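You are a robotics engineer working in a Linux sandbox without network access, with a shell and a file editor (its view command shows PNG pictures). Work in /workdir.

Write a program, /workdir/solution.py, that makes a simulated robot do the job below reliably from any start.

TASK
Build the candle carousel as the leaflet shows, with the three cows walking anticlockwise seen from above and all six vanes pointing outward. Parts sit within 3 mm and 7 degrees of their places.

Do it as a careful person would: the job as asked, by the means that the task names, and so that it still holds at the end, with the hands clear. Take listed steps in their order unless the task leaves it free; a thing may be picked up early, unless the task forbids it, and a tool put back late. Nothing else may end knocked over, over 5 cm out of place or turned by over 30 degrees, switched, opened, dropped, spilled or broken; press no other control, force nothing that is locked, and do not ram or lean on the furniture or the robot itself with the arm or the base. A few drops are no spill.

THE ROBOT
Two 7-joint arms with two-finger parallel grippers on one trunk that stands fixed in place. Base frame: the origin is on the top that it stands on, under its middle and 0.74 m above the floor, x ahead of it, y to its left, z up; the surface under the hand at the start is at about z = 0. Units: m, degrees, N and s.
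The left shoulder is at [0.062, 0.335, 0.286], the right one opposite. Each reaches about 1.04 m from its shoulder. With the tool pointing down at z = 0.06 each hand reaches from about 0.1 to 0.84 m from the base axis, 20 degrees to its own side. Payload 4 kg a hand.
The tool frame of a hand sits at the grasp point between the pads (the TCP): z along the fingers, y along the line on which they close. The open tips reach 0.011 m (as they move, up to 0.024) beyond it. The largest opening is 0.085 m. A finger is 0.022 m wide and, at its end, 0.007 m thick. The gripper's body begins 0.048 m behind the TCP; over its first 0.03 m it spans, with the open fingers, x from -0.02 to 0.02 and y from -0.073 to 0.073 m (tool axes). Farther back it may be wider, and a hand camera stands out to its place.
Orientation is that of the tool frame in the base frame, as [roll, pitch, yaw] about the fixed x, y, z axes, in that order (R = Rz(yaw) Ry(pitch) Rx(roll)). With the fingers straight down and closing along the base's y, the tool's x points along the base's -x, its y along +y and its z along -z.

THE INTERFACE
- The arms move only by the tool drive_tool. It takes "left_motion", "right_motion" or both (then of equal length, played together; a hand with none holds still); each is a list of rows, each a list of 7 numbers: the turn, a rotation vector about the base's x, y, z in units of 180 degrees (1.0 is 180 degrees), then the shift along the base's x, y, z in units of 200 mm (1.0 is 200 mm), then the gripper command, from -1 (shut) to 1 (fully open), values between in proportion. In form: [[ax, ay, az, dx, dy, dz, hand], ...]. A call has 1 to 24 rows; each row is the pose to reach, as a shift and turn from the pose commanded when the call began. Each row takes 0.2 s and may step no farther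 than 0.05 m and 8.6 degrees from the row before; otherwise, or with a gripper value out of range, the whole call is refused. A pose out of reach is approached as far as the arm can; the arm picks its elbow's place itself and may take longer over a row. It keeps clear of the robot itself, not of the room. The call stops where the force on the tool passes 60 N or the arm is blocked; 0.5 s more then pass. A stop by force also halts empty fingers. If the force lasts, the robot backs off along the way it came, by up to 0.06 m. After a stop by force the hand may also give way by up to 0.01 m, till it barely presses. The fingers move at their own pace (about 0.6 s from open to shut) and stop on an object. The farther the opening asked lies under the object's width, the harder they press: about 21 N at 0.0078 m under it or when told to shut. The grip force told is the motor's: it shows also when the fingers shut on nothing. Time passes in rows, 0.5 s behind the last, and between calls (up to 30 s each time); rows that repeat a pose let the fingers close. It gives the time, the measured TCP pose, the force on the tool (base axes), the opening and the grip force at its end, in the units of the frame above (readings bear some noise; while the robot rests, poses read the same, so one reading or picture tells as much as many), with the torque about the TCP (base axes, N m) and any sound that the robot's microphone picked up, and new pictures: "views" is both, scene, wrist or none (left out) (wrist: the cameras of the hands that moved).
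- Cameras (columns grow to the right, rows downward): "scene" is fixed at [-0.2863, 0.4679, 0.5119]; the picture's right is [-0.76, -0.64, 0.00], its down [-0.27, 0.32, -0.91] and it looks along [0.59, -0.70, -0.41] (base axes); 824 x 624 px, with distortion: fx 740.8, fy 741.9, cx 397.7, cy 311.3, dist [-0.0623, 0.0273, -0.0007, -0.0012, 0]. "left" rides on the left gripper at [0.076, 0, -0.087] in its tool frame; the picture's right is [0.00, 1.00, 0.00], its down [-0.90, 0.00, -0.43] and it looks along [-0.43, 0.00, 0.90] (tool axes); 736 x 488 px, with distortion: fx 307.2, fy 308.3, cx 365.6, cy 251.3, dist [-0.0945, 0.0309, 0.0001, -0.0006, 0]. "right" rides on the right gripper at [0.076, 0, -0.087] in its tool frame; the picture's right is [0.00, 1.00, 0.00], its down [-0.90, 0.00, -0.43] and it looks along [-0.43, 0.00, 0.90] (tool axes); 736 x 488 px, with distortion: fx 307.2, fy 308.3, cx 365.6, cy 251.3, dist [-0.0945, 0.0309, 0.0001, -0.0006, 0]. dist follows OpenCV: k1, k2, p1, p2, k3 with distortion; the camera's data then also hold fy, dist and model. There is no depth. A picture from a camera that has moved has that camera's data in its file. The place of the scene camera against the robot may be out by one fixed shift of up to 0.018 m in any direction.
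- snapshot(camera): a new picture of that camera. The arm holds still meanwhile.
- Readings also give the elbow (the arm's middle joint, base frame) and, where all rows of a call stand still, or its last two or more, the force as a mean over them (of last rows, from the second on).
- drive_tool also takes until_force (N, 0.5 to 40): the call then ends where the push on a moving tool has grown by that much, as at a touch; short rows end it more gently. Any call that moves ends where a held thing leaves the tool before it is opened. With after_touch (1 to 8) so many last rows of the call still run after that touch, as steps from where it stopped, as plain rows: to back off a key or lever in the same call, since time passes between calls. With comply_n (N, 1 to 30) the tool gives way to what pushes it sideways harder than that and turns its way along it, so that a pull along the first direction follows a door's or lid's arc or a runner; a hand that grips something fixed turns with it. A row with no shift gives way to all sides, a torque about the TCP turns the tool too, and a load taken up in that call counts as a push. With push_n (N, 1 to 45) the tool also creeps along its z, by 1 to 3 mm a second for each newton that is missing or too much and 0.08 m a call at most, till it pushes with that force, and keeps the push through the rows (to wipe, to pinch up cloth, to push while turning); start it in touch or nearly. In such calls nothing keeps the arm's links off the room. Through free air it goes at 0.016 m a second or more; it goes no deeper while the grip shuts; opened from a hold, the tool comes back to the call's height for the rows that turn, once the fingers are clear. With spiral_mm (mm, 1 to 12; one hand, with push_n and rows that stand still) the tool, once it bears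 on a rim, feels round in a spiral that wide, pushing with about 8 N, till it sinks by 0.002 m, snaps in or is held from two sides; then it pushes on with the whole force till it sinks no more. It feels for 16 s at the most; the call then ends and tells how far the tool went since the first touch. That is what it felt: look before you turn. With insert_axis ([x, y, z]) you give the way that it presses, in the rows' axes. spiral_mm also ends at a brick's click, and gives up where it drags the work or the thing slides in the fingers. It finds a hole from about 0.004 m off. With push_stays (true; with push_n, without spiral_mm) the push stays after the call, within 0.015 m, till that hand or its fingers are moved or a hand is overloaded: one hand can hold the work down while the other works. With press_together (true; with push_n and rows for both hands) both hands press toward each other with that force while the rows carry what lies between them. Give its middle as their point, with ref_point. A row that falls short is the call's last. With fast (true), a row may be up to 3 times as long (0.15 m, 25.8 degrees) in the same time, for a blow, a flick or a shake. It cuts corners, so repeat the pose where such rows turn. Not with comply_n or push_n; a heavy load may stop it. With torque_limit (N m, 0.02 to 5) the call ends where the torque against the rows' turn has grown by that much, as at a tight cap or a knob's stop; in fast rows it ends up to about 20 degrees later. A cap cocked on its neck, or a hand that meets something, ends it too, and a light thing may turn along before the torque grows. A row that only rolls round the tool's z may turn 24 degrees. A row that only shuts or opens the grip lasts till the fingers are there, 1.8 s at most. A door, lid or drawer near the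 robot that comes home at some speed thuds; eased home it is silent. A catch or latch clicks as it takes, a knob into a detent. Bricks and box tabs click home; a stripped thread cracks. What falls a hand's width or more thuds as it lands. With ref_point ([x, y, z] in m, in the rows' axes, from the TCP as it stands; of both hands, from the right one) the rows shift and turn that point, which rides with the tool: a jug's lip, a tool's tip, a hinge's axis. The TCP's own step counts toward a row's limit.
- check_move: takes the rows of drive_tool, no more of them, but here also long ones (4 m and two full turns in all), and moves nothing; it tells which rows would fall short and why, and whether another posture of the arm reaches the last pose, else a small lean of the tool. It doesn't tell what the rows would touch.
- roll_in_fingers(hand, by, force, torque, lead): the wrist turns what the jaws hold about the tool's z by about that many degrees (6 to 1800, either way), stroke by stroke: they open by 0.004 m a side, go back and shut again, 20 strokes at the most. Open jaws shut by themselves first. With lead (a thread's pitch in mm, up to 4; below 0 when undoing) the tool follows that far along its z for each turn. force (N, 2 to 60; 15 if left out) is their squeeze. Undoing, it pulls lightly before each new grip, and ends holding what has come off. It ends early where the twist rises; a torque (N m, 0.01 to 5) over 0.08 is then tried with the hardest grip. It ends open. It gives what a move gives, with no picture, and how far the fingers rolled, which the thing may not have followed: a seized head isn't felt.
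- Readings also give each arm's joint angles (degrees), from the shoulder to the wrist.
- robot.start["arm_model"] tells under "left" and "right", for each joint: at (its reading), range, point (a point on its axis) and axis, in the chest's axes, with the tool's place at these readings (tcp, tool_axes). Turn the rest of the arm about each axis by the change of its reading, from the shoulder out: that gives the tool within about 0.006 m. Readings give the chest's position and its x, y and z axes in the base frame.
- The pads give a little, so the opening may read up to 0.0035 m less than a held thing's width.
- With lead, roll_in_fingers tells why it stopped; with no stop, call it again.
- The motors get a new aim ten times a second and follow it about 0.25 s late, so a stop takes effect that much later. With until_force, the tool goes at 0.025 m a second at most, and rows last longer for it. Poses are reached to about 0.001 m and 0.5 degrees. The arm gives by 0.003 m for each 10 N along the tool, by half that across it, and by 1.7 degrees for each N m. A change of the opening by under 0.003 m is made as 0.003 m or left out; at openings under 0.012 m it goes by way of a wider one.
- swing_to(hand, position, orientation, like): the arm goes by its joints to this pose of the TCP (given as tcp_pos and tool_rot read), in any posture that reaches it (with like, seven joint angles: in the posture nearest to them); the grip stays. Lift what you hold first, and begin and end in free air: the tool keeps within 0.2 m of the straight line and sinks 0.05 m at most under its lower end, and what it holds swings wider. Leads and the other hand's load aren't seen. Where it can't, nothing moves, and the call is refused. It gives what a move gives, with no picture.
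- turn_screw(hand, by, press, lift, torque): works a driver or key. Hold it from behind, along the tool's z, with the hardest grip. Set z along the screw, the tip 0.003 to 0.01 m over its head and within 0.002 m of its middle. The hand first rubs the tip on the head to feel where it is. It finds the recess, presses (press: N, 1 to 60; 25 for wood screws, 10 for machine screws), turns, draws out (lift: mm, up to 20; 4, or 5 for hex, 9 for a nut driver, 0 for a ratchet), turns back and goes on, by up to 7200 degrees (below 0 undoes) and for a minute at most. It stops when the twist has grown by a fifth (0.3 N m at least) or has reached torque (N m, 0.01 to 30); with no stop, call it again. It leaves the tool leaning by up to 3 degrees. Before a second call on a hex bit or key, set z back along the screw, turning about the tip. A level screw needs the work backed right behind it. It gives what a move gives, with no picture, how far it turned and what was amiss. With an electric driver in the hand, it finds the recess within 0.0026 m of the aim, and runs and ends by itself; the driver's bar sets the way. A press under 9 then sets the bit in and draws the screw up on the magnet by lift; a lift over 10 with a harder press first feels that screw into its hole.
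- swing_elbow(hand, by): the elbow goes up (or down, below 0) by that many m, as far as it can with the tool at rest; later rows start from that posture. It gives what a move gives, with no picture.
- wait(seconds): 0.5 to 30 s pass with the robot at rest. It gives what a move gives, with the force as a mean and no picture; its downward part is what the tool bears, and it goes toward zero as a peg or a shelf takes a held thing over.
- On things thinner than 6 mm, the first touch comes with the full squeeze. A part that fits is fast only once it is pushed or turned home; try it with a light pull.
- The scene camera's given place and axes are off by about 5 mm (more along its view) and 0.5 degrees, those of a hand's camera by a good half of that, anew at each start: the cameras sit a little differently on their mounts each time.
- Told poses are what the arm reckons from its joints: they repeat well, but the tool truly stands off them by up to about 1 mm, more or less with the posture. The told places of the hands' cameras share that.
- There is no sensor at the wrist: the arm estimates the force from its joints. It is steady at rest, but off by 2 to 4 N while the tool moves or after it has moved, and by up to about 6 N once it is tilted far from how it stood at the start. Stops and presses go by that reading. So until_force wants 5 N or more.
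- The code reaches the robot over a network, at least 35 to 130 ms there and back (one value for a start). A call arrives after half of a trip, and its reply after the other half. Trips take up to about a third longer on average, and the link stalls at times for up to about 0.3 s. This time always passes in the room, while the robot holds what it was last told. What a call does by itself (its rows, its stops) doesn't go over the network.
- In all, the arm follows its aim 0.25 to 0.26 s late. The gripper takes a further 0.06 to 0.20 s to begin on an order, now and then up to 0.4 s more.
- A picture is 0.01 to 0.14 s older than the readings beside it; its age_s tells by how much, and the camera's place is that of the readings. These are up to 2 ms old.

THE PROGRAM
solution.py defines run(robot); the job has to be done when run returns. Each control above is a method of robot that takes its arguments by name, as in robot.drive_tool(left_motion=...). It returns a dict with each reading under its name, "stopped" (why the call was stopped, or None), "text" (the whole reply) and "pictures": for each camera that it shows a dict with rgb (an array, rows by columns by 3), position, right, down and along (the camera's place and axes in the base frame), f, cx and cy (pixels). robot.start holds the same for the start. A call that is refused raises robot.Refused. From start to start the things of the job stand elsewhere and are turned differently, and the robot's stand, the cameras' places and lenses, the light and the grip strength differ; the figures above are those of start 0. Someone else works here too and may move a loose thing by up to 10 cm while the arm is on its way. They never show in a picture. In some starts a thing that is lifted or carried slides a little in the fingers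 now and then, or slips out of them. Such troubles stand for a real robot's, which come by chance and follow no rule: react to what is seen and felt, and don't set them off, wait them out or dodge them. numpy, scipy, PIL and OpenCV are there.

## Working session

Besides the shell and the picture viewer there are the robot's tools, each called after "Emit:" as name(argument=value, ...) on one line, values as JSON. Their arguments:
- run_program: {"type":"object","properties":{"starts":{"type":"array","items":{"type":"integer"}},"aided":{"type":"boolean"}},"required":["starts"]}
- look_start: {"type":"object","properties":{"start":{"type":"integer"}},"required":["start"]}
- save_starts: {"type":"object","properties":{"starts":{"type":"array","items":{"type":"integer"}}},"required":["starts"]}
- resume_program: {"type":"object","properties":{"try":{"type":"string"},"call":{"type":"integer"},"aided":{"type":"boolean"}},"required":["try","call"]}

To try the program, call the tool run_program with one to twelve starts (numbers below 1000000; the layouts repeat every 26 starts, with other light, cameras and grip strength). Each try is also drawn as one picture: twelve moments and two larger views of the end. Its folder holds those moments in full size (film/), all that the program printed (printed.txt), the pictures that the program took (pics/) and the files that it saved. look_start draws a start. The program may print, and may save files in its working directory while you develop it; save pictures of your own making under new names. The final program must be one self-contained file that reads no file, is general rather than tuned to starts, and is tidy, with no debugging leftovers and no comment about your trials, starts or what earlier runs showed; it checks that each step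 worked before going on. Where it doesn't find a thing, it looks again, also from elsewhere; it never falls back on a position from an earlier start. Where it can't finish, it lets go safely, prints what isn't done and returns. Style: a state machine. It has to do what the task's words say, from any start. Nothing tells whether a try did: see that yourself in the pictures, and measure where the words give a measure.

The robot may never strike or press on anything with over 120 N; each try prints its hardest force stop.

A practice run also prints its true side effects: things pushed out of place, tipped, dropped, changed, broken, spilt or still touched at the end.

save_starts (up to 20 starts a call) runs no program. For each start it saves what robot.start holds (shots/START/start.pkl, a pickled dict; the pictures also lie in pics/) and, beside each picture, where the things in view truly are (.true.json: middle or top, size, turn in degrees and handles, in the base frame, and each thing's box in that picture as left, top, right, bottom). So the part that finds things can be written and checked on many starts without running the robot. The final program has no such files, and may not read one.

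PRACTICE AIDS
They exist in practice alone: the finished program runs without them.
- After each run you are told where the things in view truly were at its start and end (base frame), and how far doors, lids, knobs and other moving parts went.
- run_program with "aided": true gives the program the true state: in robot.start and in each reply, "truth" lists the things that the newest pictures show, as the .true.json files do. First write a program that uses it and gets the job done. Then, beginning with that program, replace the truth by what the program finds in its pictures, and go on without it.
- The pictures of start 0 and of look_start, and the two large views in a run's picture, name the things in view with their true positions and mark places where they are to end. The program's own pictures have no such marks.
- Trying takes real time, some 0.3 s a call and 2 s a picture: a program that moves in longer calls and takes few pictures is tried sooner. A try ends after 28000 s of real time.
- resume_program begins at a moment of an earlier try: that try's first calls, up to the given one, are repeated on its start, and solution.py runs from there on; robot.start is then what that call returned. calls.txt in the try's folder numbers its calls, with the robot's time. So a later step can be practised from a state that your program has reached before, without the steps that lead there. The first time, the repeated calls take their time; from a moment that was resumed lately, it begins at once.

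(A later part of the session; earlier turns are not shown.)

```bash
cd /workdir && wc -l src/*.py dev/*.py
```

```text
   114 src/a_geometry.py
   133 src/b_solids.py
   144 src/c_shapes.py
    94 src/d_parts.py
   190 src/e_vision.py
   177 src/f_colour.py
   193 src/f_find.py
    91 src/g_kinematics.py
   226 src/h_arm.py
    57 src/i_scene.py
   135 src/j_grasps.py
    79 src/k_hand.py
   179 src/l_plan.py
   135 src/m_build.py
    37 dev/base0.py
    17 dev/build.py
    14 dev/crop.py
    31 dev/dims.py
    57 dev/dimshapes.py
    39 dev/draw.py
    29 dev/fake.py
    18 dev/gmm.py
    22 dev/label.py
     9 dev/label2.py
    29 dev/lib.py
    12 dev/mont.py
   143 dev/old_grasps.py
    14 dev/t_fake.py
    32 dev/t_find.py
     5 dev/t_key.py
    18 dev/t_seats.py
     7 dev/t_tones.py
    42 dev/x_close.py
    84 dev/x_dev.py
    18 dev/x_fine.py
    25 dev/x_survey.py
     3 dev/x_where.py
  2652 total
```

```bash
cd /workdir && cat src/a_geometry.py src/b_solids.py src/c_shapes.py
```

```text
import collections
import functools
import itertools
import math

import cv2
import numpy as np
from scipy import ndimage
from scipy.optimize import least_squares
from scipy.spatial import ConvexHull, cKDTree
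from scipy.spatial.transform import Rotation

MM = 0.001
X, Y, Z = np.eye(3)


# ------------------------------------------------------------------ rigid motions

def unit(v):
    v = np.asarray(v, float)
    return v / np.maximum(np.linalg.norm(v, axis=-1, keepdims=True), 1e-12)


def norm(v):
    return np.linalg.norm(v, axis=-1)


def pose(rotation=None, position=(0, 0, 0)):
    out = np.eye(4)
    if rotation is not None:
        out[:3, :3] = rotation
    out[:3, 3] = position
    return out


def shift(position):
    return pose(None, position)


def turn(axis, degrees):
    return pose(Rotation.from_rotvec(unit(axis) * math.radians(degrees)).as_matrix())


def twist(step):
    """The motion made of a rotation vector and a shift."""
    return pose(cv2.Rodrigues(np.array(step[:3], float))[0], step[3:6])


def twists(steps):
    out = np.tile(np.eye(4), (len(steps), 1, 1))
    out[:, :3, :3], out[:, :3, 3] = Rotation.from_rotvec(steps[:, :3]).as_matrix(), steps[:, 3:]
    return out


def about(point, motion):
    """The motion carried out about a point instead of the origin."""
    return shift(point) @ motion @ shift(-np.asarray(point))


def frame(z, x, position=(0, 0, 0)):
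    """The pose with this z axis and an x axis as near to the given one as can be."""
    z = unit(z)
    x = unit(x - z * np.dot(x, z))
    return pose(np.stack([x, np.cross(z, x), z], 1), position)


def inverse(t):
    return pose(t[:3, :3].T, -t[:3, :3].T @ t[:3, 3])


def apply(t, points):
    return np.asarray(points) @ t[:3, :3].T + t[:3, 3]


def rotation_vector(t):
    return Rotation.from_matrix(t[..., :3, :3]).as_rotvec()


def angle_between(a, b):
    return math.degrees(math.acos(np.clip(np.dot(unit(a), unit(b)), -1, 1)))


def difference(a, b):
    """Distance and angle in degrees between two poses."""
    return norm(a[:3, 3] - b[:3, 3]), math.degrees(norm(rotation_vector(a @ inverse(b))))


def between(a, b, share):
    step = rotation_vector(b @ inverse(a)) * share
    return pose(cv2.Rodrigues(step)[0] @ a[:3, :3], a[:3, 3] + share * (b[:3, 3] - a[:3, 3]))


def heading(direction):
    return math.degrees(math.atan2(direction[1], direction[0]))


def level(degrees):
    return np.array([math.cos(math.radians(degrees)), math.sin(math.radians(degrees)), 0.0])


def upright(position, degrees=0.0):
    return shift(position) @ turn(Z, degrees)


def align(a, b):
    """The smallest turn that takes direction a to direction b."""
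    axis = np.cross(unit(a), unit(b))
    if norm(axis) < 1e-9:
        return np.eye(4) if np.dot(a, b) > 0 else turn(np.cross(a, [0.3, 0.5, 0.8]), 180)
    return turn(axis, angle_between(a, b))


def wrapped(angle, period=360.0):
    return (angle + period / 2) % period - period / 2


# ------------------------------------------------------------------ solids and clearances

class Solids:
    """A set of rounded boxes; it can stand for spheres and capsules too."""

    def __init__(self, poses=(), halves=(), radii=()):
        self.poses = np.reshape(poses, (-1, 4, 4))
        self.halves = np.reshape(halves, (-1, 3))
        self.radii = np.reshape(radii, -1)

    def __add__(self, other):
        return join([self, other])

    def __len__(self):
        return len(self.radii)

    def at(self, t):
        return Solids(t @ self.poses, self.halves, self.radii)

    def grown(self, margin):
        return Solids(self.poses, self.halves, self.radii + margin)

    def only(self, chosen):
        return Solids(self.poses[chosen], self.halves[chosen], self.radii[chosen])


def join(sets):
    sets = list(sets) or [Solids()]
    return Solids(*(np.concatenate([getattr(s, name) for s in sets]) for name in ("poses", "halves", "radii")))


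def block(low, high, radius=0.0):
    low, high = np.array(low, float), np.array(high, float)
    return Solids(shift((low + high) / 2), np.abs(high - low) / 2, radius)


def rod(a, b, radius, across=(0.0, 0.0)):
    """A capsule from a to b; with across, a bar of these half widths, the first along x."""
    a, b = np.array(a, float), np.array(b, float)
    side = X if abs(unit(b - a)[0]) < 0.9 else Y
    return Solids(frame(b - a, side, (a + b) / 2), (*across, norm(b - a) / 2), radius)


def disc(apothem, low, high, sides=12, phase=0.0):
    half = apothem * math.tan(math.pi / sides)
    slab = block((-apothem, -half, low), (apothem, half, high))
    return join(slab.at(turn(Z, phase + 360 * k / sides)) for k in range(sides // 2))


def pair_gaps(pose_a, half_a, pose_b, half_b):
    """The widest separation of two boxes over their likely separating axes, pair by pair."""
    r = pose_a[:, :3, :3].transpose(0, 2, 1) @ pose_b[:, :3, :3]
    d = np.einsum("nji,nj->ni", pose_a[:, :3, :3], pose_b[:, :3, 3] - pose_a[:, :3, 3])
    on_b = d
    for _ in range(3):
        on_a = np.clip(on_b, -half_a, half_a)
        on_b = d + np.einsum("nij,nj->ni", r, np.clip(np.einsum("nji,nj->ni", r, on_a - d), -half_b, half_b))
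    sides = r.transpose(0, 2, 1)
    crossed = np.cross(np.eye(3)[None, :, None], sides[:, None]).reshape(-1, 9, 3)
    axes = np.concatenate([np.broadcast_to(np.eye(3), sides.shape), sides, crossed, (on_b - on_a)[:, None]], 1)
    length = norm(axes)
    gaps = np.abs(axes @ d[..., None]) - np.abs(axes) @ half_a[..., None] - np.abs(axes @ r) @ half_b[..., None]
    return np.where(length > 1e-6, gaps[..., 0] / np.maximum(length, 1e-6), -1.0).max(1)


def gaps_of(poses, solids, world, cap):
    """For n placings of all the solids (n, solids, 4, 4), the least gap to the world, up to cap."""
    least = np.full(len(poses), float(cap))
    if not len(world) or not len(poses):
        return least
    size = (np.abs(poses[..., :3, :3]) @ solids.halves[..., None])[..., 0] + solids.radii[:, None] + cap
    world_size = (np.abs(world.poses[:, :3, :3]) @ world.halves[..., None])[..., 0] + world.radii[:, None]
    low, high = poses[..., :3, 3] - size, poses[..., :3, 3] + size
    world_low, world_high = world.poses[:, :3, 3] - world_size, world.poses[:, :3, 3] + world_size
    g, w = np.nonzero(((low.min(0)[:, None] < world_high) & (high.max(0)[:, None] > world_low)).all(2))
    n, k = np.nonzero(((low[:, g] < world_high[w]) & (high[:, g] > world_low[w])).all(2))
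    for i in range(0, len(n), 20000):
        a, b, c = n[i:i + 20000], g[k[i:i + 20000]], w[k[i:i + 20000]]
        gaps = pair_gaps(poses[a, b], solids.halves[b], world.poses[c], world.halves[c])
        np.minimum.at(least, a, gaps - solids.radii[b] - world.radii[c])
    return least


def clearance(solids, places, world, cap=0.02):
    """The least gap between the world and the solids at each of these places, up to cap."""
    places = np.reshape(places, (-1, 4, 4))
    return gaps_of(places[:, None] @ solids.poses, solids, world, cap)


OPEN = 0.085
CAMERA = shift((0.076, 0, -0.087)) @ turn(Y, -25.55) @ turn(Z, 90)


def tip_reach(opening):
    """How far the finger tips stand beyond the TCP; they swing on links as they open."""
    return math.sqrt(0.0575 ** 2 - (opening / 2 - 0.0057) ** 2) - 0.033


def pad_solids(opening):
    h, tip = opening / 2, tip_reach(opening)
    pad = block((-0.011, h, tip - 0.0375), (0.011, h + 0.0075, tip))
    return pad + pad.at(turn(Z, 180))


def finger_solids(opening):
    h, tip = opening / 2, tip_reach(opening)
    crank = (0, 0.055 + 0.17 * h, -0.064 - 0.55 * h)
    finger = join([block((-0.0195, h + 0.001, tip - 0.058), (0.0195, h + 0.016, tip - 0.0375)),
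                   rod((0, h + 0.009, tip - 0.042), (0, h + 0.026, tip - 0.051), 0.006, (0.009, 0.001)),
                   rod((0, h + 0.026, tip - 0.051), crank, 0.007, (0.012, 0.001)),
                   rod((0, 0.013, -0.078), (0, h + 0.008, tip - 0.048), 0.006, (0.014, 0.0)),
                   rod((0, 0.03, -0.084), crank, 0.008, (0.008, 0.001))])
    return pad_solids(opening) + finger + finger.at(turn(Z, 180))


PALM = join([rod((0, 0, -0.108), (0, 0, -0.27), 0.043),
             block((-0.02, -0.036, -0.1), (0.02, 0.036, -0.066), 0.003),
             block((-0.047, -0.018, -0.124), (-0.03, 0.018, -0.082), 0.002),
             block((-0.013, -0.013, -0.027), (0.013, 0.013, 0.0), 0.002).at(CAMERA),
             rod((0.03, 0, -0.124), (0.075, 0, -0.102), 0.008),
             block((0.03, -0.036, -0.158), (0.062, 0.036, -0.152), 0.011)])


@functools.lru_cache(256)
def hand_solids(opening):
    return finger_solids(opening) + PALM


TABLE = block((-1, -2, -0.2), (2, 2, 0))
TRUNK = join([disc(0.052, 0, 0.085, 8), block((-0.125, -0.027, 0.08), (0.078, 0.027, 0.118)),
              rod((0, 0, 0.1), (-0.2, 0, 0.72), 0.028), rod((-0.2, 0, 0.72), (-0.1, 0, 0.86), 0.08)])


# ------------------------------------------------------------------ shapes as the cameras see them

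TOP, LIGHT, DARK, BROWN, RED, HIDE, GREEN, WHITE = range(8)


def polygon(apothem, sides, centre=(0, 0), phase=0.0):
    """The corners of a regular polygon with a flat toward the phase angle."""
    a = np.radians(phase) + (np.arange(sides) + 0.5) * 2 * np.pi / sides
    return np.array(centre) + np.stack([np.cos(a), np.sin(a)], 1) * apothem / math.cos(math.pi / sides)


def circle(radius, sides=24, centre=(0, 0)):
    return polygon(radius * (1 - (math.pi / sides) ** 2 / 6), sides, centre)


def oblong(half_x, half_y, corner=0.0):
    signs = np.array([(1, 1), (-1, 1), (-1, -1), (1, -1)])
    if not corner:
        return signs * [half_x, half_y]
    a = np.radians(90 * np.arange(4)[:, None] + np.linspace(0, 90, 5))
    return (signs[:, None] * [half_x - corner, half_y - corner] + corner * np.stack([np.cos(a), np.sin(a)], 2)).reshape(-1, 2)


def flat(outline, z):
    """An outline in millimetres as points in metres at a height."""
    return MM * np.column_stack([outline, np.full(len(outline), z)])


def prism(outline, low, high):
    return np.vstack([flat(outline, low), flat(outline, high)])


def cuboid(x0, x1, y0, y1, z0, z1):
    return MM * np.array(list(itertools.product((x0, x1), (y0, y1), (z0, z1))), float)


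def lathe(*profile):
    return np.vstack([flat(circle(radius), z) for radius, z in profile])


def sideways(profile, half):
    """A profile drawn in the x-z plane, given a thickness along y."""
    return prism(np.array(profile, float), -half, half)[:, [0, 2, 1]]


class Hulls:
    """Convex bodies given by their face planes, to find what they hide."""

    def __init__(self, planes, counts):
        self.planes, self.counts = planes, np.asarray(counts, int)
        self.starts = np.cumsum(self.counts) - self.counts

    @classmethod
    def around(cls, solids):
        normals = np.concatenate([solids.poses[:, :3, :3], -solids.poses[:, :3, :3]], 2).transpose(0, 2, 1)
        reach = np.tile(solids.halves + solids.radii[:, None], 2) + np.einsum("nkj,nj->nk", normals, solids.poses[:, :3, 3])
        return cls(np.concatenate([normals, -reach[..., None]], 2).reshape(-1, 4), [6] * len(solids))

    def hold(self, points):
        return (np.maximum.reduceat(self.planes[:, :3] @ points.T + self.planes[:, 3:], self.starts) < 0).any(0)

    def hide(self, points, eyes, margin):
        """Which points have a body, grown by the margin, between them and the eye."""
        if not len(self.counts) or not len(points):
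            return np.zeros(len(points), bool)
        normals, offsets = self.planes[:, :3].astype("f4"), (self.planes[:, 3:] - margin).astype("f4")
        here = normals @ points.T.astype("f4") + offsets
        drop = here - (normals @ np.atleast_2d(eyes).T.astype("f4") + offsets)
        crossing = here / np.where(np.abs(drop) < 1e-9, np.float32(1e-9), drop)
        enter = np.maximum.reduceat(np.where(drop > -1e-9, crossing, 0), self.starts)
        leave = np.minimum.reduceat(np.where(drop > -1e-9, 1, crossing), self.starts)
        return (np.maximum(enter, 0) < np.minimum(leave, 1)).any(0)


class Shape:
    """A thing made of convex coloured pieces, with the outlines of holes and spots on its faces."""

    def __init__(self, pieces, marks=()):
        self.colours, self.pieces = (list(column) for column in zip(*pieces))
        self.points = np.vstack(self.pieces + list(marks))
        self.middle = (self.points.min(0) + self.points.max(0)) / 2
        self.radius = norm(self.points - self.middle).max()
        edges, sides, planes, triangles, first = [], [], [], [], 0
        for colour, points in pieces:
            hull = ConvexHull(points)
            normals = hull.equations[:, :3]
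            for face, corners in enumerate(hull.simplices):
                triangles.append((points[corners], normals[face], colour))
                for k, other in enumerate(hull.neighbors[face]):
                    if other > face and normals[face] @ normals[other] < 1 - 1e-7:
                        edges.append(first + np.delete(corners, k))
                        sides.append(normals[[face, other]])
            planes.append(hull.equations[np.unique(hull.equations.round(6) + 0.0, axis=0, return_index=True)[1]])
            first += len(points)
        self.sharp = [a @ b < 0.75 for a, b in sides] + [True] * sum(map(len, marks))
        for points in marks:
            normal = unit(np.cross(points[1] - points[0], points[2] - points[1]))
            edges += [(first + k, first + (k + 1) % len(points)) for k in range(len(points))]
            sides += [(normal, normal)] * len(points)
            first += len(points)
        self.hulls = Hulls(np.vstack(planes), [len(p) for p in planes])
        edges, sides, step = np.array(edges), np.array(sides), 0.2 * MM
        middles = self.points[edges].mean(1)
        seam = np.zeros(len(edges), bool)
        for a, b in (sides.transpose(1, 0, 2), sides.transpose(1, 0, 2)[::-1]):
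            onward = middles + 2 * step * unit(b - a * (a * b).sum(1, keepdims=True))
            seam |= self.hulls.hold(onward - step * a) & ~self.hulls.hold(onward + step * a) & ((a * b).sum(1) < 0.5)
        self.edges, self.sides, self.sharp = edges[~seam], sides[~seam], np.array(self.sharp)[~seam]
        self.triangles = [np.array(column) for column in zip(*triangles)]

    def outline(self, eye, spacing):
        """Points on the edges that face the eye, as (edge, share of the way along it)."""
        ends = self.points[self.edges]
        sight = unit(eye - ends.mean(1))
        facing = np.einsum("nkj,nj->nk", self.sides, sight)
        shown = np.flatnonzero((facing.max(1) > 0) & ((facing.min(1) <= 0) | self.sharp & (facing.min(1) > 0.12)))
        run = np.cumsum(norm(np.cross(ends[shown, 1] - ends[shown, 0], sight[shown])))
        steps = np.arange(spacing / 2, run[-1], spacing)
        k = np.searchsorted(run, steps)
        return shown[k], 1 - (run[k] - steps) / np.diff(run, prepend=0)[k]

    def patches(self):
        """The outer surface in evenly spread patches: middles, normals, areas, colours and sides they show to."""
        corners, normals, colours = self.triangles
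        areas = norm(np.cross(corners[:, 1] - corners[:, 0], corners[:, 2] - corners[:, 0])) / 2
        random, count = np.random.default_rng(0), 8000
        face = np.searchsorted(np.cumsum(areas), (np.arange(count) + 0.5) * areas.sum() / count)
        points = np.einsum("nk,nkj->nj", random.dirichlet((1, 1, 1), count), corners[face])
        outer = ~self.hulls.hold(points + 0.1 * MM * normals[face])
        points, normals, colours = points[outer], normals[face][outer], colours[face][outer]
        traits = np.column_stack([points / self.radius, 0.25 * normals, colours])
        middles = traits[np.linspace(0, len(traits) - 1, 150).astype(int)]
        for _ in range(8):
            member = np.unique(cKDTree(middles).query(traits)[1], return_inverse=True)[1]
            sizes = np.bincount(member)
            middles = np.stack([np.bincount(member, trait) for trait in traits.T], 1) / sizes[:, None]
        nearest = cKDTree(traits).query(middles)[1]
        points, normals = points[nearest], normals[nearest]
        eyes = unit(np.array(list(itertools.product(range(-3, 4), repeat=3))) + 1e-3)
        shown = [~self.hulls.hide(points + 0.2 * MM * normals, eye, 0) | (normals @ eye < 0) for eye in eyes]
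        return points, normals, sizes * areas.sum() / count, colours[nearest], np.array(shown, "f4")
```

```bash
cd /workdir && cat src/d_parts.py src/e_vision.py
```

```text
# ------------------------------------------------------------------ the parts of the kit and the things round it

class Kind:
    """What a part looks like and what room it takes, in its own frame, which has z up when it is built in.
    Twins are turns after which it looks much the same."""

    def __init__(self, name, pieces, marks=(), solids=None, symmetry=1, twins=()):
        self.name, self.shape, self.symmetry, self.twins = name, Shape(pieces, marks), symmetry, twins
        self.solids = solids or join(block(points.min(0), points.max(0)) for _, points in pieces)


class Thing:
    def __init__(self, kind, place):
        self.kind, self.shape, self.place = kind, kind.shape, place

    @property
    def middle(self):
        return apply(self.place, self.shape.middle)

    def solids(self):
        return self.kind.solids.at(self.place)


def spot(x, z, length, height):
    return sideways(circle(1, 12) * [length, height] + [x, z], 6)


def hole(half, sides, x, y, z, phase=0):
    return flat(polygon(half, sides, (x, y), phase), z)


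def column(radius, low, high):
    return disc(radius * MM, low * MM, high * MM, 8)


BASE_TOP, SOCKET_RADIUS = 18, 69
BASE = Kind("base", [(DARK, prism(polygon(83, 12), 0, BASE_TOP))],
            [hole(3.25, 8, 0, 0, BASE_TOP)]
            + [mark for r in (SOCKET_RADIUS, -SOCKET_RADIUS) for mark in (
                hole(5.15, 8, r, 0, BASE_TOP), hole(7.5, 8, 0, r, BASE_TOP), flat(circle(12.5, 24, (0, r)), BASE_TOP + 0.3))],
            disc(83 * MM, 0, BASE_TOP * MM), 2)

PLATTER_TOP, SPINDLE_TOP, SLOT_RADIUS = 9.5, 142, 31
PLATTER = Kind("platter", [(LIGHT, prism(circle(49.85, 48), 0, PLATTER_TOP)),
                           (LIGHT, lathe((4, PLATTER_TOP), (4, SPINDLE_TOP - 0.7), (3.3, SPINDLE_TOP)))],
               [apply(turn(Z, a), flat(oblong(3.3, 7.3) + [SLOT_RADIUS, 0], PLATTER_TOP)) for a in (0, 120, 240)],
               disc(49.5 * MM, 0, PLATTER_TOP * MM) + column(4, -16, SPINDLE_TOP), 3)

COW = Kind("cow", [(HIDE, sideways([(-18.7, 12.3), (10.4, 12.3), (10.4, 28), (-16.7, 28), (-18.7, 26)], 5.75)),
                   (HIDE, sideways([(10.4, 18), (17.7, 19.5), (19.8, 27.3), (16.5, 30.2), (10.4, 28)], 5.75)),
                   (WHITE, sideways([(19.8, 27.3), (23.4, 22.7), (21.2, 18.3), (17.7, 19.5)], 6)),
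                   (HIDE, sideways([(-18.3, 2.8), (-14.8, 2.8), (-13.8, 12.3), (-18.7, 12.3)], 5.75)),
                   (HIDE, sideways([(5.6, 2.8), (9.2, 2.8), (10.4, 12.3), (4.6, 12.3)], 5.75)),
                   (GREEN, cuboid(-20.8, 14.2, -6.9, 6.9, 0, 2.8)), (GREEN, cuboid(-7, 7, -3, 3, -9, 0)),
                   (WHITE, spot(-9.7, 20.8, 5.2, 3.9)), (WHITE, spot(2.3, 18.5, 3.8, 3.4))],
           twins=[about(-2 * MM * X, turn(Z, 180))])

PILLAR_SHOULDER = 115
PILLAR = Kind("pillar", [(LIGHT, lathe(*profile)) for profile in (
    ((9, 0), (9, 7), (6.5, 10)), ((6.5, 12), (8.45, 16), (6.5, 20)), ((7, 10), (7, 105)), ((6.5, 95), (8.45, 99), (6.5, 103)),
    ((6.5, 104.5), (9, 107), (9, PILLAR_SHOULDER)), ((4.9, PILLAR_SHOULDER), (4.9, 125), (3.9, 126)),
    ((3.9, -11), (4.9, -10), (4.9, 0)))],
    solids=column(4.9, -11, 126) + column(7, 20, 95) + column(9, 0, 20) + column(9, 95, PILLAR_SHOULDER), symmetry=0)

CANDLE = Kind("candle", [(RED, lathe((7, -12), (7, 49.5), (6.4, 52), (4.8, 54), (2, 54.6)))], solids=column(7, -12, 56), symmetry=0)

CROSSBAR = Kind("crossbar", [(DARK, prism(oblong(82, 12, 5.3), 0, 12))],
                [hole(4.95, 8, 0, 0, 12), hole(5.6, 8, SOCKET_RADIUS, 0, 12), hole(5.6, 8, -SOCKET_RADIUS, 0, 12)], symmetry=2)

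HUB_TOP, VANE_RADIUS = 25, 19
HUB = Kind("hub", [(RED, prism(polygon(27, 6), 0, HUB_TOP))],
           [apply(turn(Z, a), hole(3.2, 4, VANE_RADIUS, 0, HUB_TOP)) for a in range(0, 360, 60)], disc(27 * MM, 0, HUB_TOP * MM, 6), 6,
           [about(HUB_TOP / 2 * MM * Z, turn(X, 180))])

BLADE = shift((0, 0, 10.2 * MM)) @ turn(X, 28)
VANE = Kind("vane", [(LIGHT, cuboid(-4.9, 33.5, -4.8, 4.8, 0, 12.4)), (LIGHT, cuboid(-3, 3, -3, 3, -8.6, 0)),
                     (LIGHT, apply(BLADE, prism(np.array([(22, 8), (63.9, 18), (71.8, 12), (71.8, -12), (63.9, -18), (22, -8)]), -0.95, 0.95)))],
            solids=join([block((-0.0049, -0.0048, 0), (0.0335, 0.0048, 0.0124)), block((-0.003, -0.003, -0.0086), (0.003, 0.003, 0))]
                        + [block((x0 * MM, -w * MM, -MM), (x1 * MM, w * MM, MM)).at(BLADE)
                           for x0, x1, w in ((22, 71.8, 9.5), (32, 71.8, 12), (43, 69, 15), (54, 66, 17.5))]),
            twins=[about(9 * MM * Z, turn(X, 180)), about(7 * MM * Z, turn(X, 180))])

TRAY_TOP = 23.7
RACK = Kind("vane rack", [(BROWN, prism(oblong(32, 178, 6.5), 0, TRAY_TOP))], symmetry=2)
CANDLE_TRAY = Kind("candle tray", [(BROWN, prism(oblong(62.6, 60, 6.5), 0, TRAY_TOP))], symmetry=2)
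PILLAR_TRAY = Kind("pillar tray", [(BROWN, prism(oblong(50, 23, 6.5), 0, TRAY_TOP))], symmetry=2)
STAND = Kind("platter stand", [(BROWN, prism(oblong(35, 35, 6.5), 0, TRAY_TOP))], [hole(3.25, 8, 0, 0, TRAY_TOP)], symmetry=4)
FRAME = Kind("lantern frame", [(BROWN, apply(turn(Z, a), cuboid(24, 56.5, -56.5, 24, 0, 11.8))) for a in range(0, 360, 90)], symmetry=4)
PANE_RACK = Kind("pane rack", [(BROWN, prism(oblong(100, 45, 6.5), 0, 27))], symmetry=2, solids=join([
    block((-0.1, -0.045, 0), (0.1, 0.045, 0.027)), block((-0.085, -0.04, 0), (0.085, 0.05, 0.135)), block((-0.2, 0.05, 0), (0.2, 0.5, 0.2))]))
LEAFLET = Kind("leaflet", [(WHITE, sideways([(0, 0), (160, 277), (160, 0)], 208))],
               solids=block((0, -0.21, -0.01), (0.12, 0.21, 0.325)).at(turn(Y, 30)))


# ------------------------------------------------------------------ pictures and edges

CANVAS = (792, 536)
CENTRE = np.array(CANVAS) / 2
GAMMA = 1.9


class Lens:
    """One hand camera: how to straighten its pictures, and how far off its told place it sits."""

    def __init__(self, picture):
        self.focal = float(picture["f"])
        given = np.array([[picture["f"], 0, picture["cx"]], [0, picture["fy"], picture["cy"]], [0, 0, 1.0]])
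        wanted = np.array([[self.focal, 0, CENTRE[0]], [0, self.focal, CENTRE[1]], [0, 0, 1.0]])
        self.maps = cv2.initUndistortRectifyMap(given, np.array(picture["dist"], float), None, wanted, CANVAS, cv2.CV_32FC1)
        height, width = picture["rgb"].shape[:2]
        self.covered = (np.abs(self.maps[0] - width / 2) < width / 2 - 3) & (np.abs(self.maps[1] - height / 2) < height / 2 - 3)
        self.offset = np.eye(4)
        self.table_tone = np.zeros(3)


class View:
    """A straightened picture with the place it was taken from and the robot parts that block it."""

    def __init__(self, lens, picture, blocking):
        self.lens = lens
        self.rgb = cv2.remap(np.ascontiguousarray(picture["rgb"]), *lens.maps, cv2.INTER_CUBIC, borderMode=cv2.BORDER_REPLICATE)
        self.told = frame(picture["along"], np.array(picture["right"], float), picture["position"])
        self.offset, self.tone_index = np.eye(4), None
        self.free = lens.covered.astype(np.uint8)
        corners = np.array(list(itertools.product((-1, 1), repeat=3)))
        for t, half, radius in zip(blocking.poses, blocking.halves, blocking.radii):
            self.paint(self.free, apply(t, corners * (half + radius)), 0)

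    @property
    def pose(self):
        return self.told @ self.lens.offset @ self.offset

    def project(self, points):
        """Pixels and depths of points in the base frame."""
        seen = apply(inverse(self.pose), points)
        depth = np.maximum(seen[..., 2:], 1e-3)
        return seen[..., :2] * (self.lens.focal / depth) + CENTRE, seen[..., 2]

    def paint(self, image, points, value):
        """Fill the outline of a convex body."""
        pixels, depth = self.project(points)
        if (depth > 0.01).any():
            outline = cv2.convexHull(np.rint(8 * np.clip(pixels[depth > 0.01], -3000, 3000)).astype(np.int32))
            cv2.fillConvexPoly(image, outline, value, shift=3)

    def faces(self, thing):
        """Whether some of a thing may be in the picture."""
        pixel, depth = self.project(apply(thing.place, thing.shape.middle))
        return depth > 0.04 and (np.abs(pixel - CENTRE) < CENTRE + thing.shape.radius * self.lens.focal / depth).all()

    def sees(self, pixels):
        return sample(self.free, pixels, cv2.INTER_NEAREST) > 0


def sample(image, pixels, how=cv2.INTER_LINEAR):
    """The picture's values at pixels of any array shape; zero outside it."""
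    count = pixels[..., 0].size
    rows = np.zeros((-(-count // 256) or 1, 256, 2), "f4")
    rows.reshape(-1, 2)[:count] = pixels.reshape(-1, 2)
    return cv2.remap(image, rows, None, how).reshape(-1, *image.shape[2:])[:count].reshape(pixels.shape[:-1] + image.shape[2:])


class Edges:
    """Points on a thing's visible edges in one view, and the steps in brightness found across them."""

    def __init__(self, view, shape, place, others, reach, spacing=3.0):
        eye = view.pose[:3, 3]
        own_eye = apply(inverse(place), eye)
        pixel = norm(own_eye - shape.middle) / view.lens.focal
        edge, share = shape.outline(own_eye, pixel * max(spacing, shape.radius / pixel / 30))
        a, b = shape.points[shape.edges[edge]].transpose(1, 0, 2)
        points = a + share[:, None] * (b - a)
        pixels, depth = view.project(apply(place, points))
        keep = np.flatnonzero(view.sees(pixels) & (depth > 0.03))
        keep = keep[~shape.hulls.hide(points[keep], own_eye, -0.05 * MM)]
        for other_shape, other_place in others:
            to_other = inverse(other_place) @ place
            middle = apply(inverse(to_other), other_shape.middle) - own_eye
            sight = points[keep] - own_eye
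            share_of_way = np.clip(sight @ middle / (sight * sight).sum(1), 0, 1)
            near = np.flatnonzero(norm(sight * share_of_way[:, None] - middle) < other_shape.radius)
            if len(near):
                hidden = other_shape.hulls.hide(apply(to_other, points[keep[near]] + 1.5 * MM * unit(-sight[near])),
                                                apply(to_other, own_eye), 0.3 * MM)
                keep = np.delete(keep, near[hidden])
        self.edge, self.share, self.points, self.pixels = edge[keep], share[keep], points[keep], pixels[keep]
        along = unit(view.project(apply(place, self.points + MM * unit(b - a)[keep]))[0] - self.pixels)
        self.normals = along[:, ::-1] * [1, -1]
        self.find_steps(view, along, reach)
        to_camera = inverse(view.pose) @ place
        seen = apply(to_camera, self.points)
        pull = np.column_stack([self.normals, -(self.normals * seen[:, :2]).sum(1) / seen[:, 2]]) * view.lens.focal / seen[:, 2:]
        self.by_camera = -np.hstack([np.cross(seen, pull), pull])
        pull = pull @ to_camera[:3, :3]
        self.by_thing = np.hstack([np.cross(self.points, pull), pull])

    def find_steps(self, view, along, reach):
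        steps = np.arange(-reach - 2, reach + 2.1, 0.5)
        pixels = (self.pixels[:, None, None] + steps[:, None, None] * self.normals[:, None, None]
                  + np.array([-1.3, 0, 1.3])[:, None] * along[:, None, None])
        profile = sample(view.rgb, pixels).mean(2, dtype="f4") ** GAMMA
        size = norm(profile[:, 4:] + profile[:, 3:-1] - profile[:, 1:-3] - profile[:, :-4]) / 3
        before, peak, after = size[:, :-2], size[:, 1:-1], size[:, 2:]
        brightness = (profile[:, 3:-3].mean(2) + 30) ** (1 / GAMMA)
        contrast = peak / (GAMMA * brightness ** (GAMMA - 1)) / (1.6 + 0.02 * brightness)
        free = view.sees(pixels[:, 3:-3, 1])
        self.strengths = ((peak > before) & (peak >= after) & free) * contrast ** 3 / (1 + contrast ** 3)
        self.offsets = steps[3:-3] + 0.25 * (before - after) / np.minimum(before + after - 2 * peak, -1e-6)

    def match(self, moved, blur):
        """Where the points are drawn to, and how firmly, if they have moved by so many pixels."""
        weights = self.strengths * np.exp(-0.5 * np.minimum(((self.offsets - moved[:, None]) / blur) ** 2, 50))
        total = weights.sum(1) + 1e-9
        return (weights * self.offsets).sum(1) / total, total / (total + 0.25)


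class Belief:
    """How far a thing may be from a place: degrees about and metres along the given axes."""

    def __init__(self, place, turns, shifts, axes=None):
        self.place, self.axes = place, shift(place[:3, 3]) if axes is None else axes
        self.spread = np.r_[np.radians(turns) * np.ones(3), np.multiply(shifts, np.ones(3))]
        t = inverse(self.axes) @ place
        carry = np.block([[t[:3, :3], np.zeros((3, 3))], [np.cross(np.eye(3), t[:3, 3]) @ t[:3, :3], t[:3, :3]]])
        self.whiten = carry / self.spread[:, None]

    def miss(self, places):
        t = inverse(self.axes) @ places @ inverse(self.place) @ self.axes
        return np.concatenate([rotation_vector(t), t[..., :3, 3]], -1) / self.spread

    def varied(self, places, spread, random):
        """The places, each moved at random along the axes as they ride with it."""
        axes = inverse(self.place) @ self.axes
        moves = twists(random.normal(size=(len(places), 6)) * np.minimum(spread, self.spread))
        level_axes = places @ axes
        level_axes[:, :3, :3] = self.axes[:3, :3]
        return level_axes @ moves @ np.linalg.inv(level_axes) @ places


POSTURE_ERROR = Belief(np.eye(4), 0.1, 0.6 * MM)
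MOUNT_ERROR = Belief(np.eye(4), 0.4, 3 * MM)
ROUGH = ((8, 3.0), (5, 2.0), (3, 1.2), (2, 0.7), (2, 0.5))
FINE = ROUGH[2:]


def fit(things, beliefs, views, others=(), stages=FINE, loose_views=(), loose_lenses=False):
    """Move the things till their edges lie on those in the pictures; tells the share that found one."""
    lenses = list(dict.fromkeys(view.lens for view in views)) if loose_lenses else []
    cameras = list(loose_views) + lenses
    slots = {owner: slice(6 * i, 6 * i + 6) for i, owner in enumerate(list(things) + cameras)}
    for reach, blur in stages:
        base, lean = np.zeros((6 * len(slots),) * 2), np.zeros(6 * len(slots))
        priors = [(thing, belief, thing.place) for thing, belief in zip(things, beliefs)]
        priors += [(camera, MOUNT_ERROR if camera in lenses else POSTURE_ERROR, camera.offset) for camera in cameras]
        for owner, belief, place in priors:
            base[slots[owner], slots[owner]] = belief.whiten.T @ belief.whiten
            lean[slots[owner]] = -belief.whiten.T @ belief.miss(place)
        found = []
        for thing, view in itertools.product(things, views):
            if view.faces(thing):
                edges = Edges(view, thing.shape, thing.place, [(t.shape, t.place) for t in (*things, *others) if t is not thing], reach)
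                owners = [thing] + [camera for camera in (view, view.lens) if camera in slots]
                found.append((thing, edges, np.r_[tuple(slots[owner] for owner in owners)],
                              np.hstack([edges.by_thing] + [edges.by_camera] * (len(owners) - 1))))
        step = np.zeros(len(lean))
        for _ in range(4):
            normal, side = base.copy(), lean.copy()
            for _, edges, index, jacobian in found:
                wanted, weight = edges.match(jacobian @ step[index], blur)
                weighted = jacobian.T * (weight / (0.25 + blur ** 2))
                normal[np.ix_(index, index)] += weighted @ jacobian
                side[index] += weighted @ wanted
            step = np.linalg.solve(normal, side)
        for thing in things:
            thing.place = thing.place @ twist(step[slots[thing]])
        for camera in cameras:
            camera.offset = camera.offset @ twist(step[slots[camera]])
    shares = []
    for thing in things:
        weights = np.concatenate([edges.match(jacobian @ step[index], 0.5)[1] for t, edges, index, jacobian in found if t is thing] + [[]])
        shares.append(weights.sum() / 0.8 / (len(weights) + 8))
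    return shares
```

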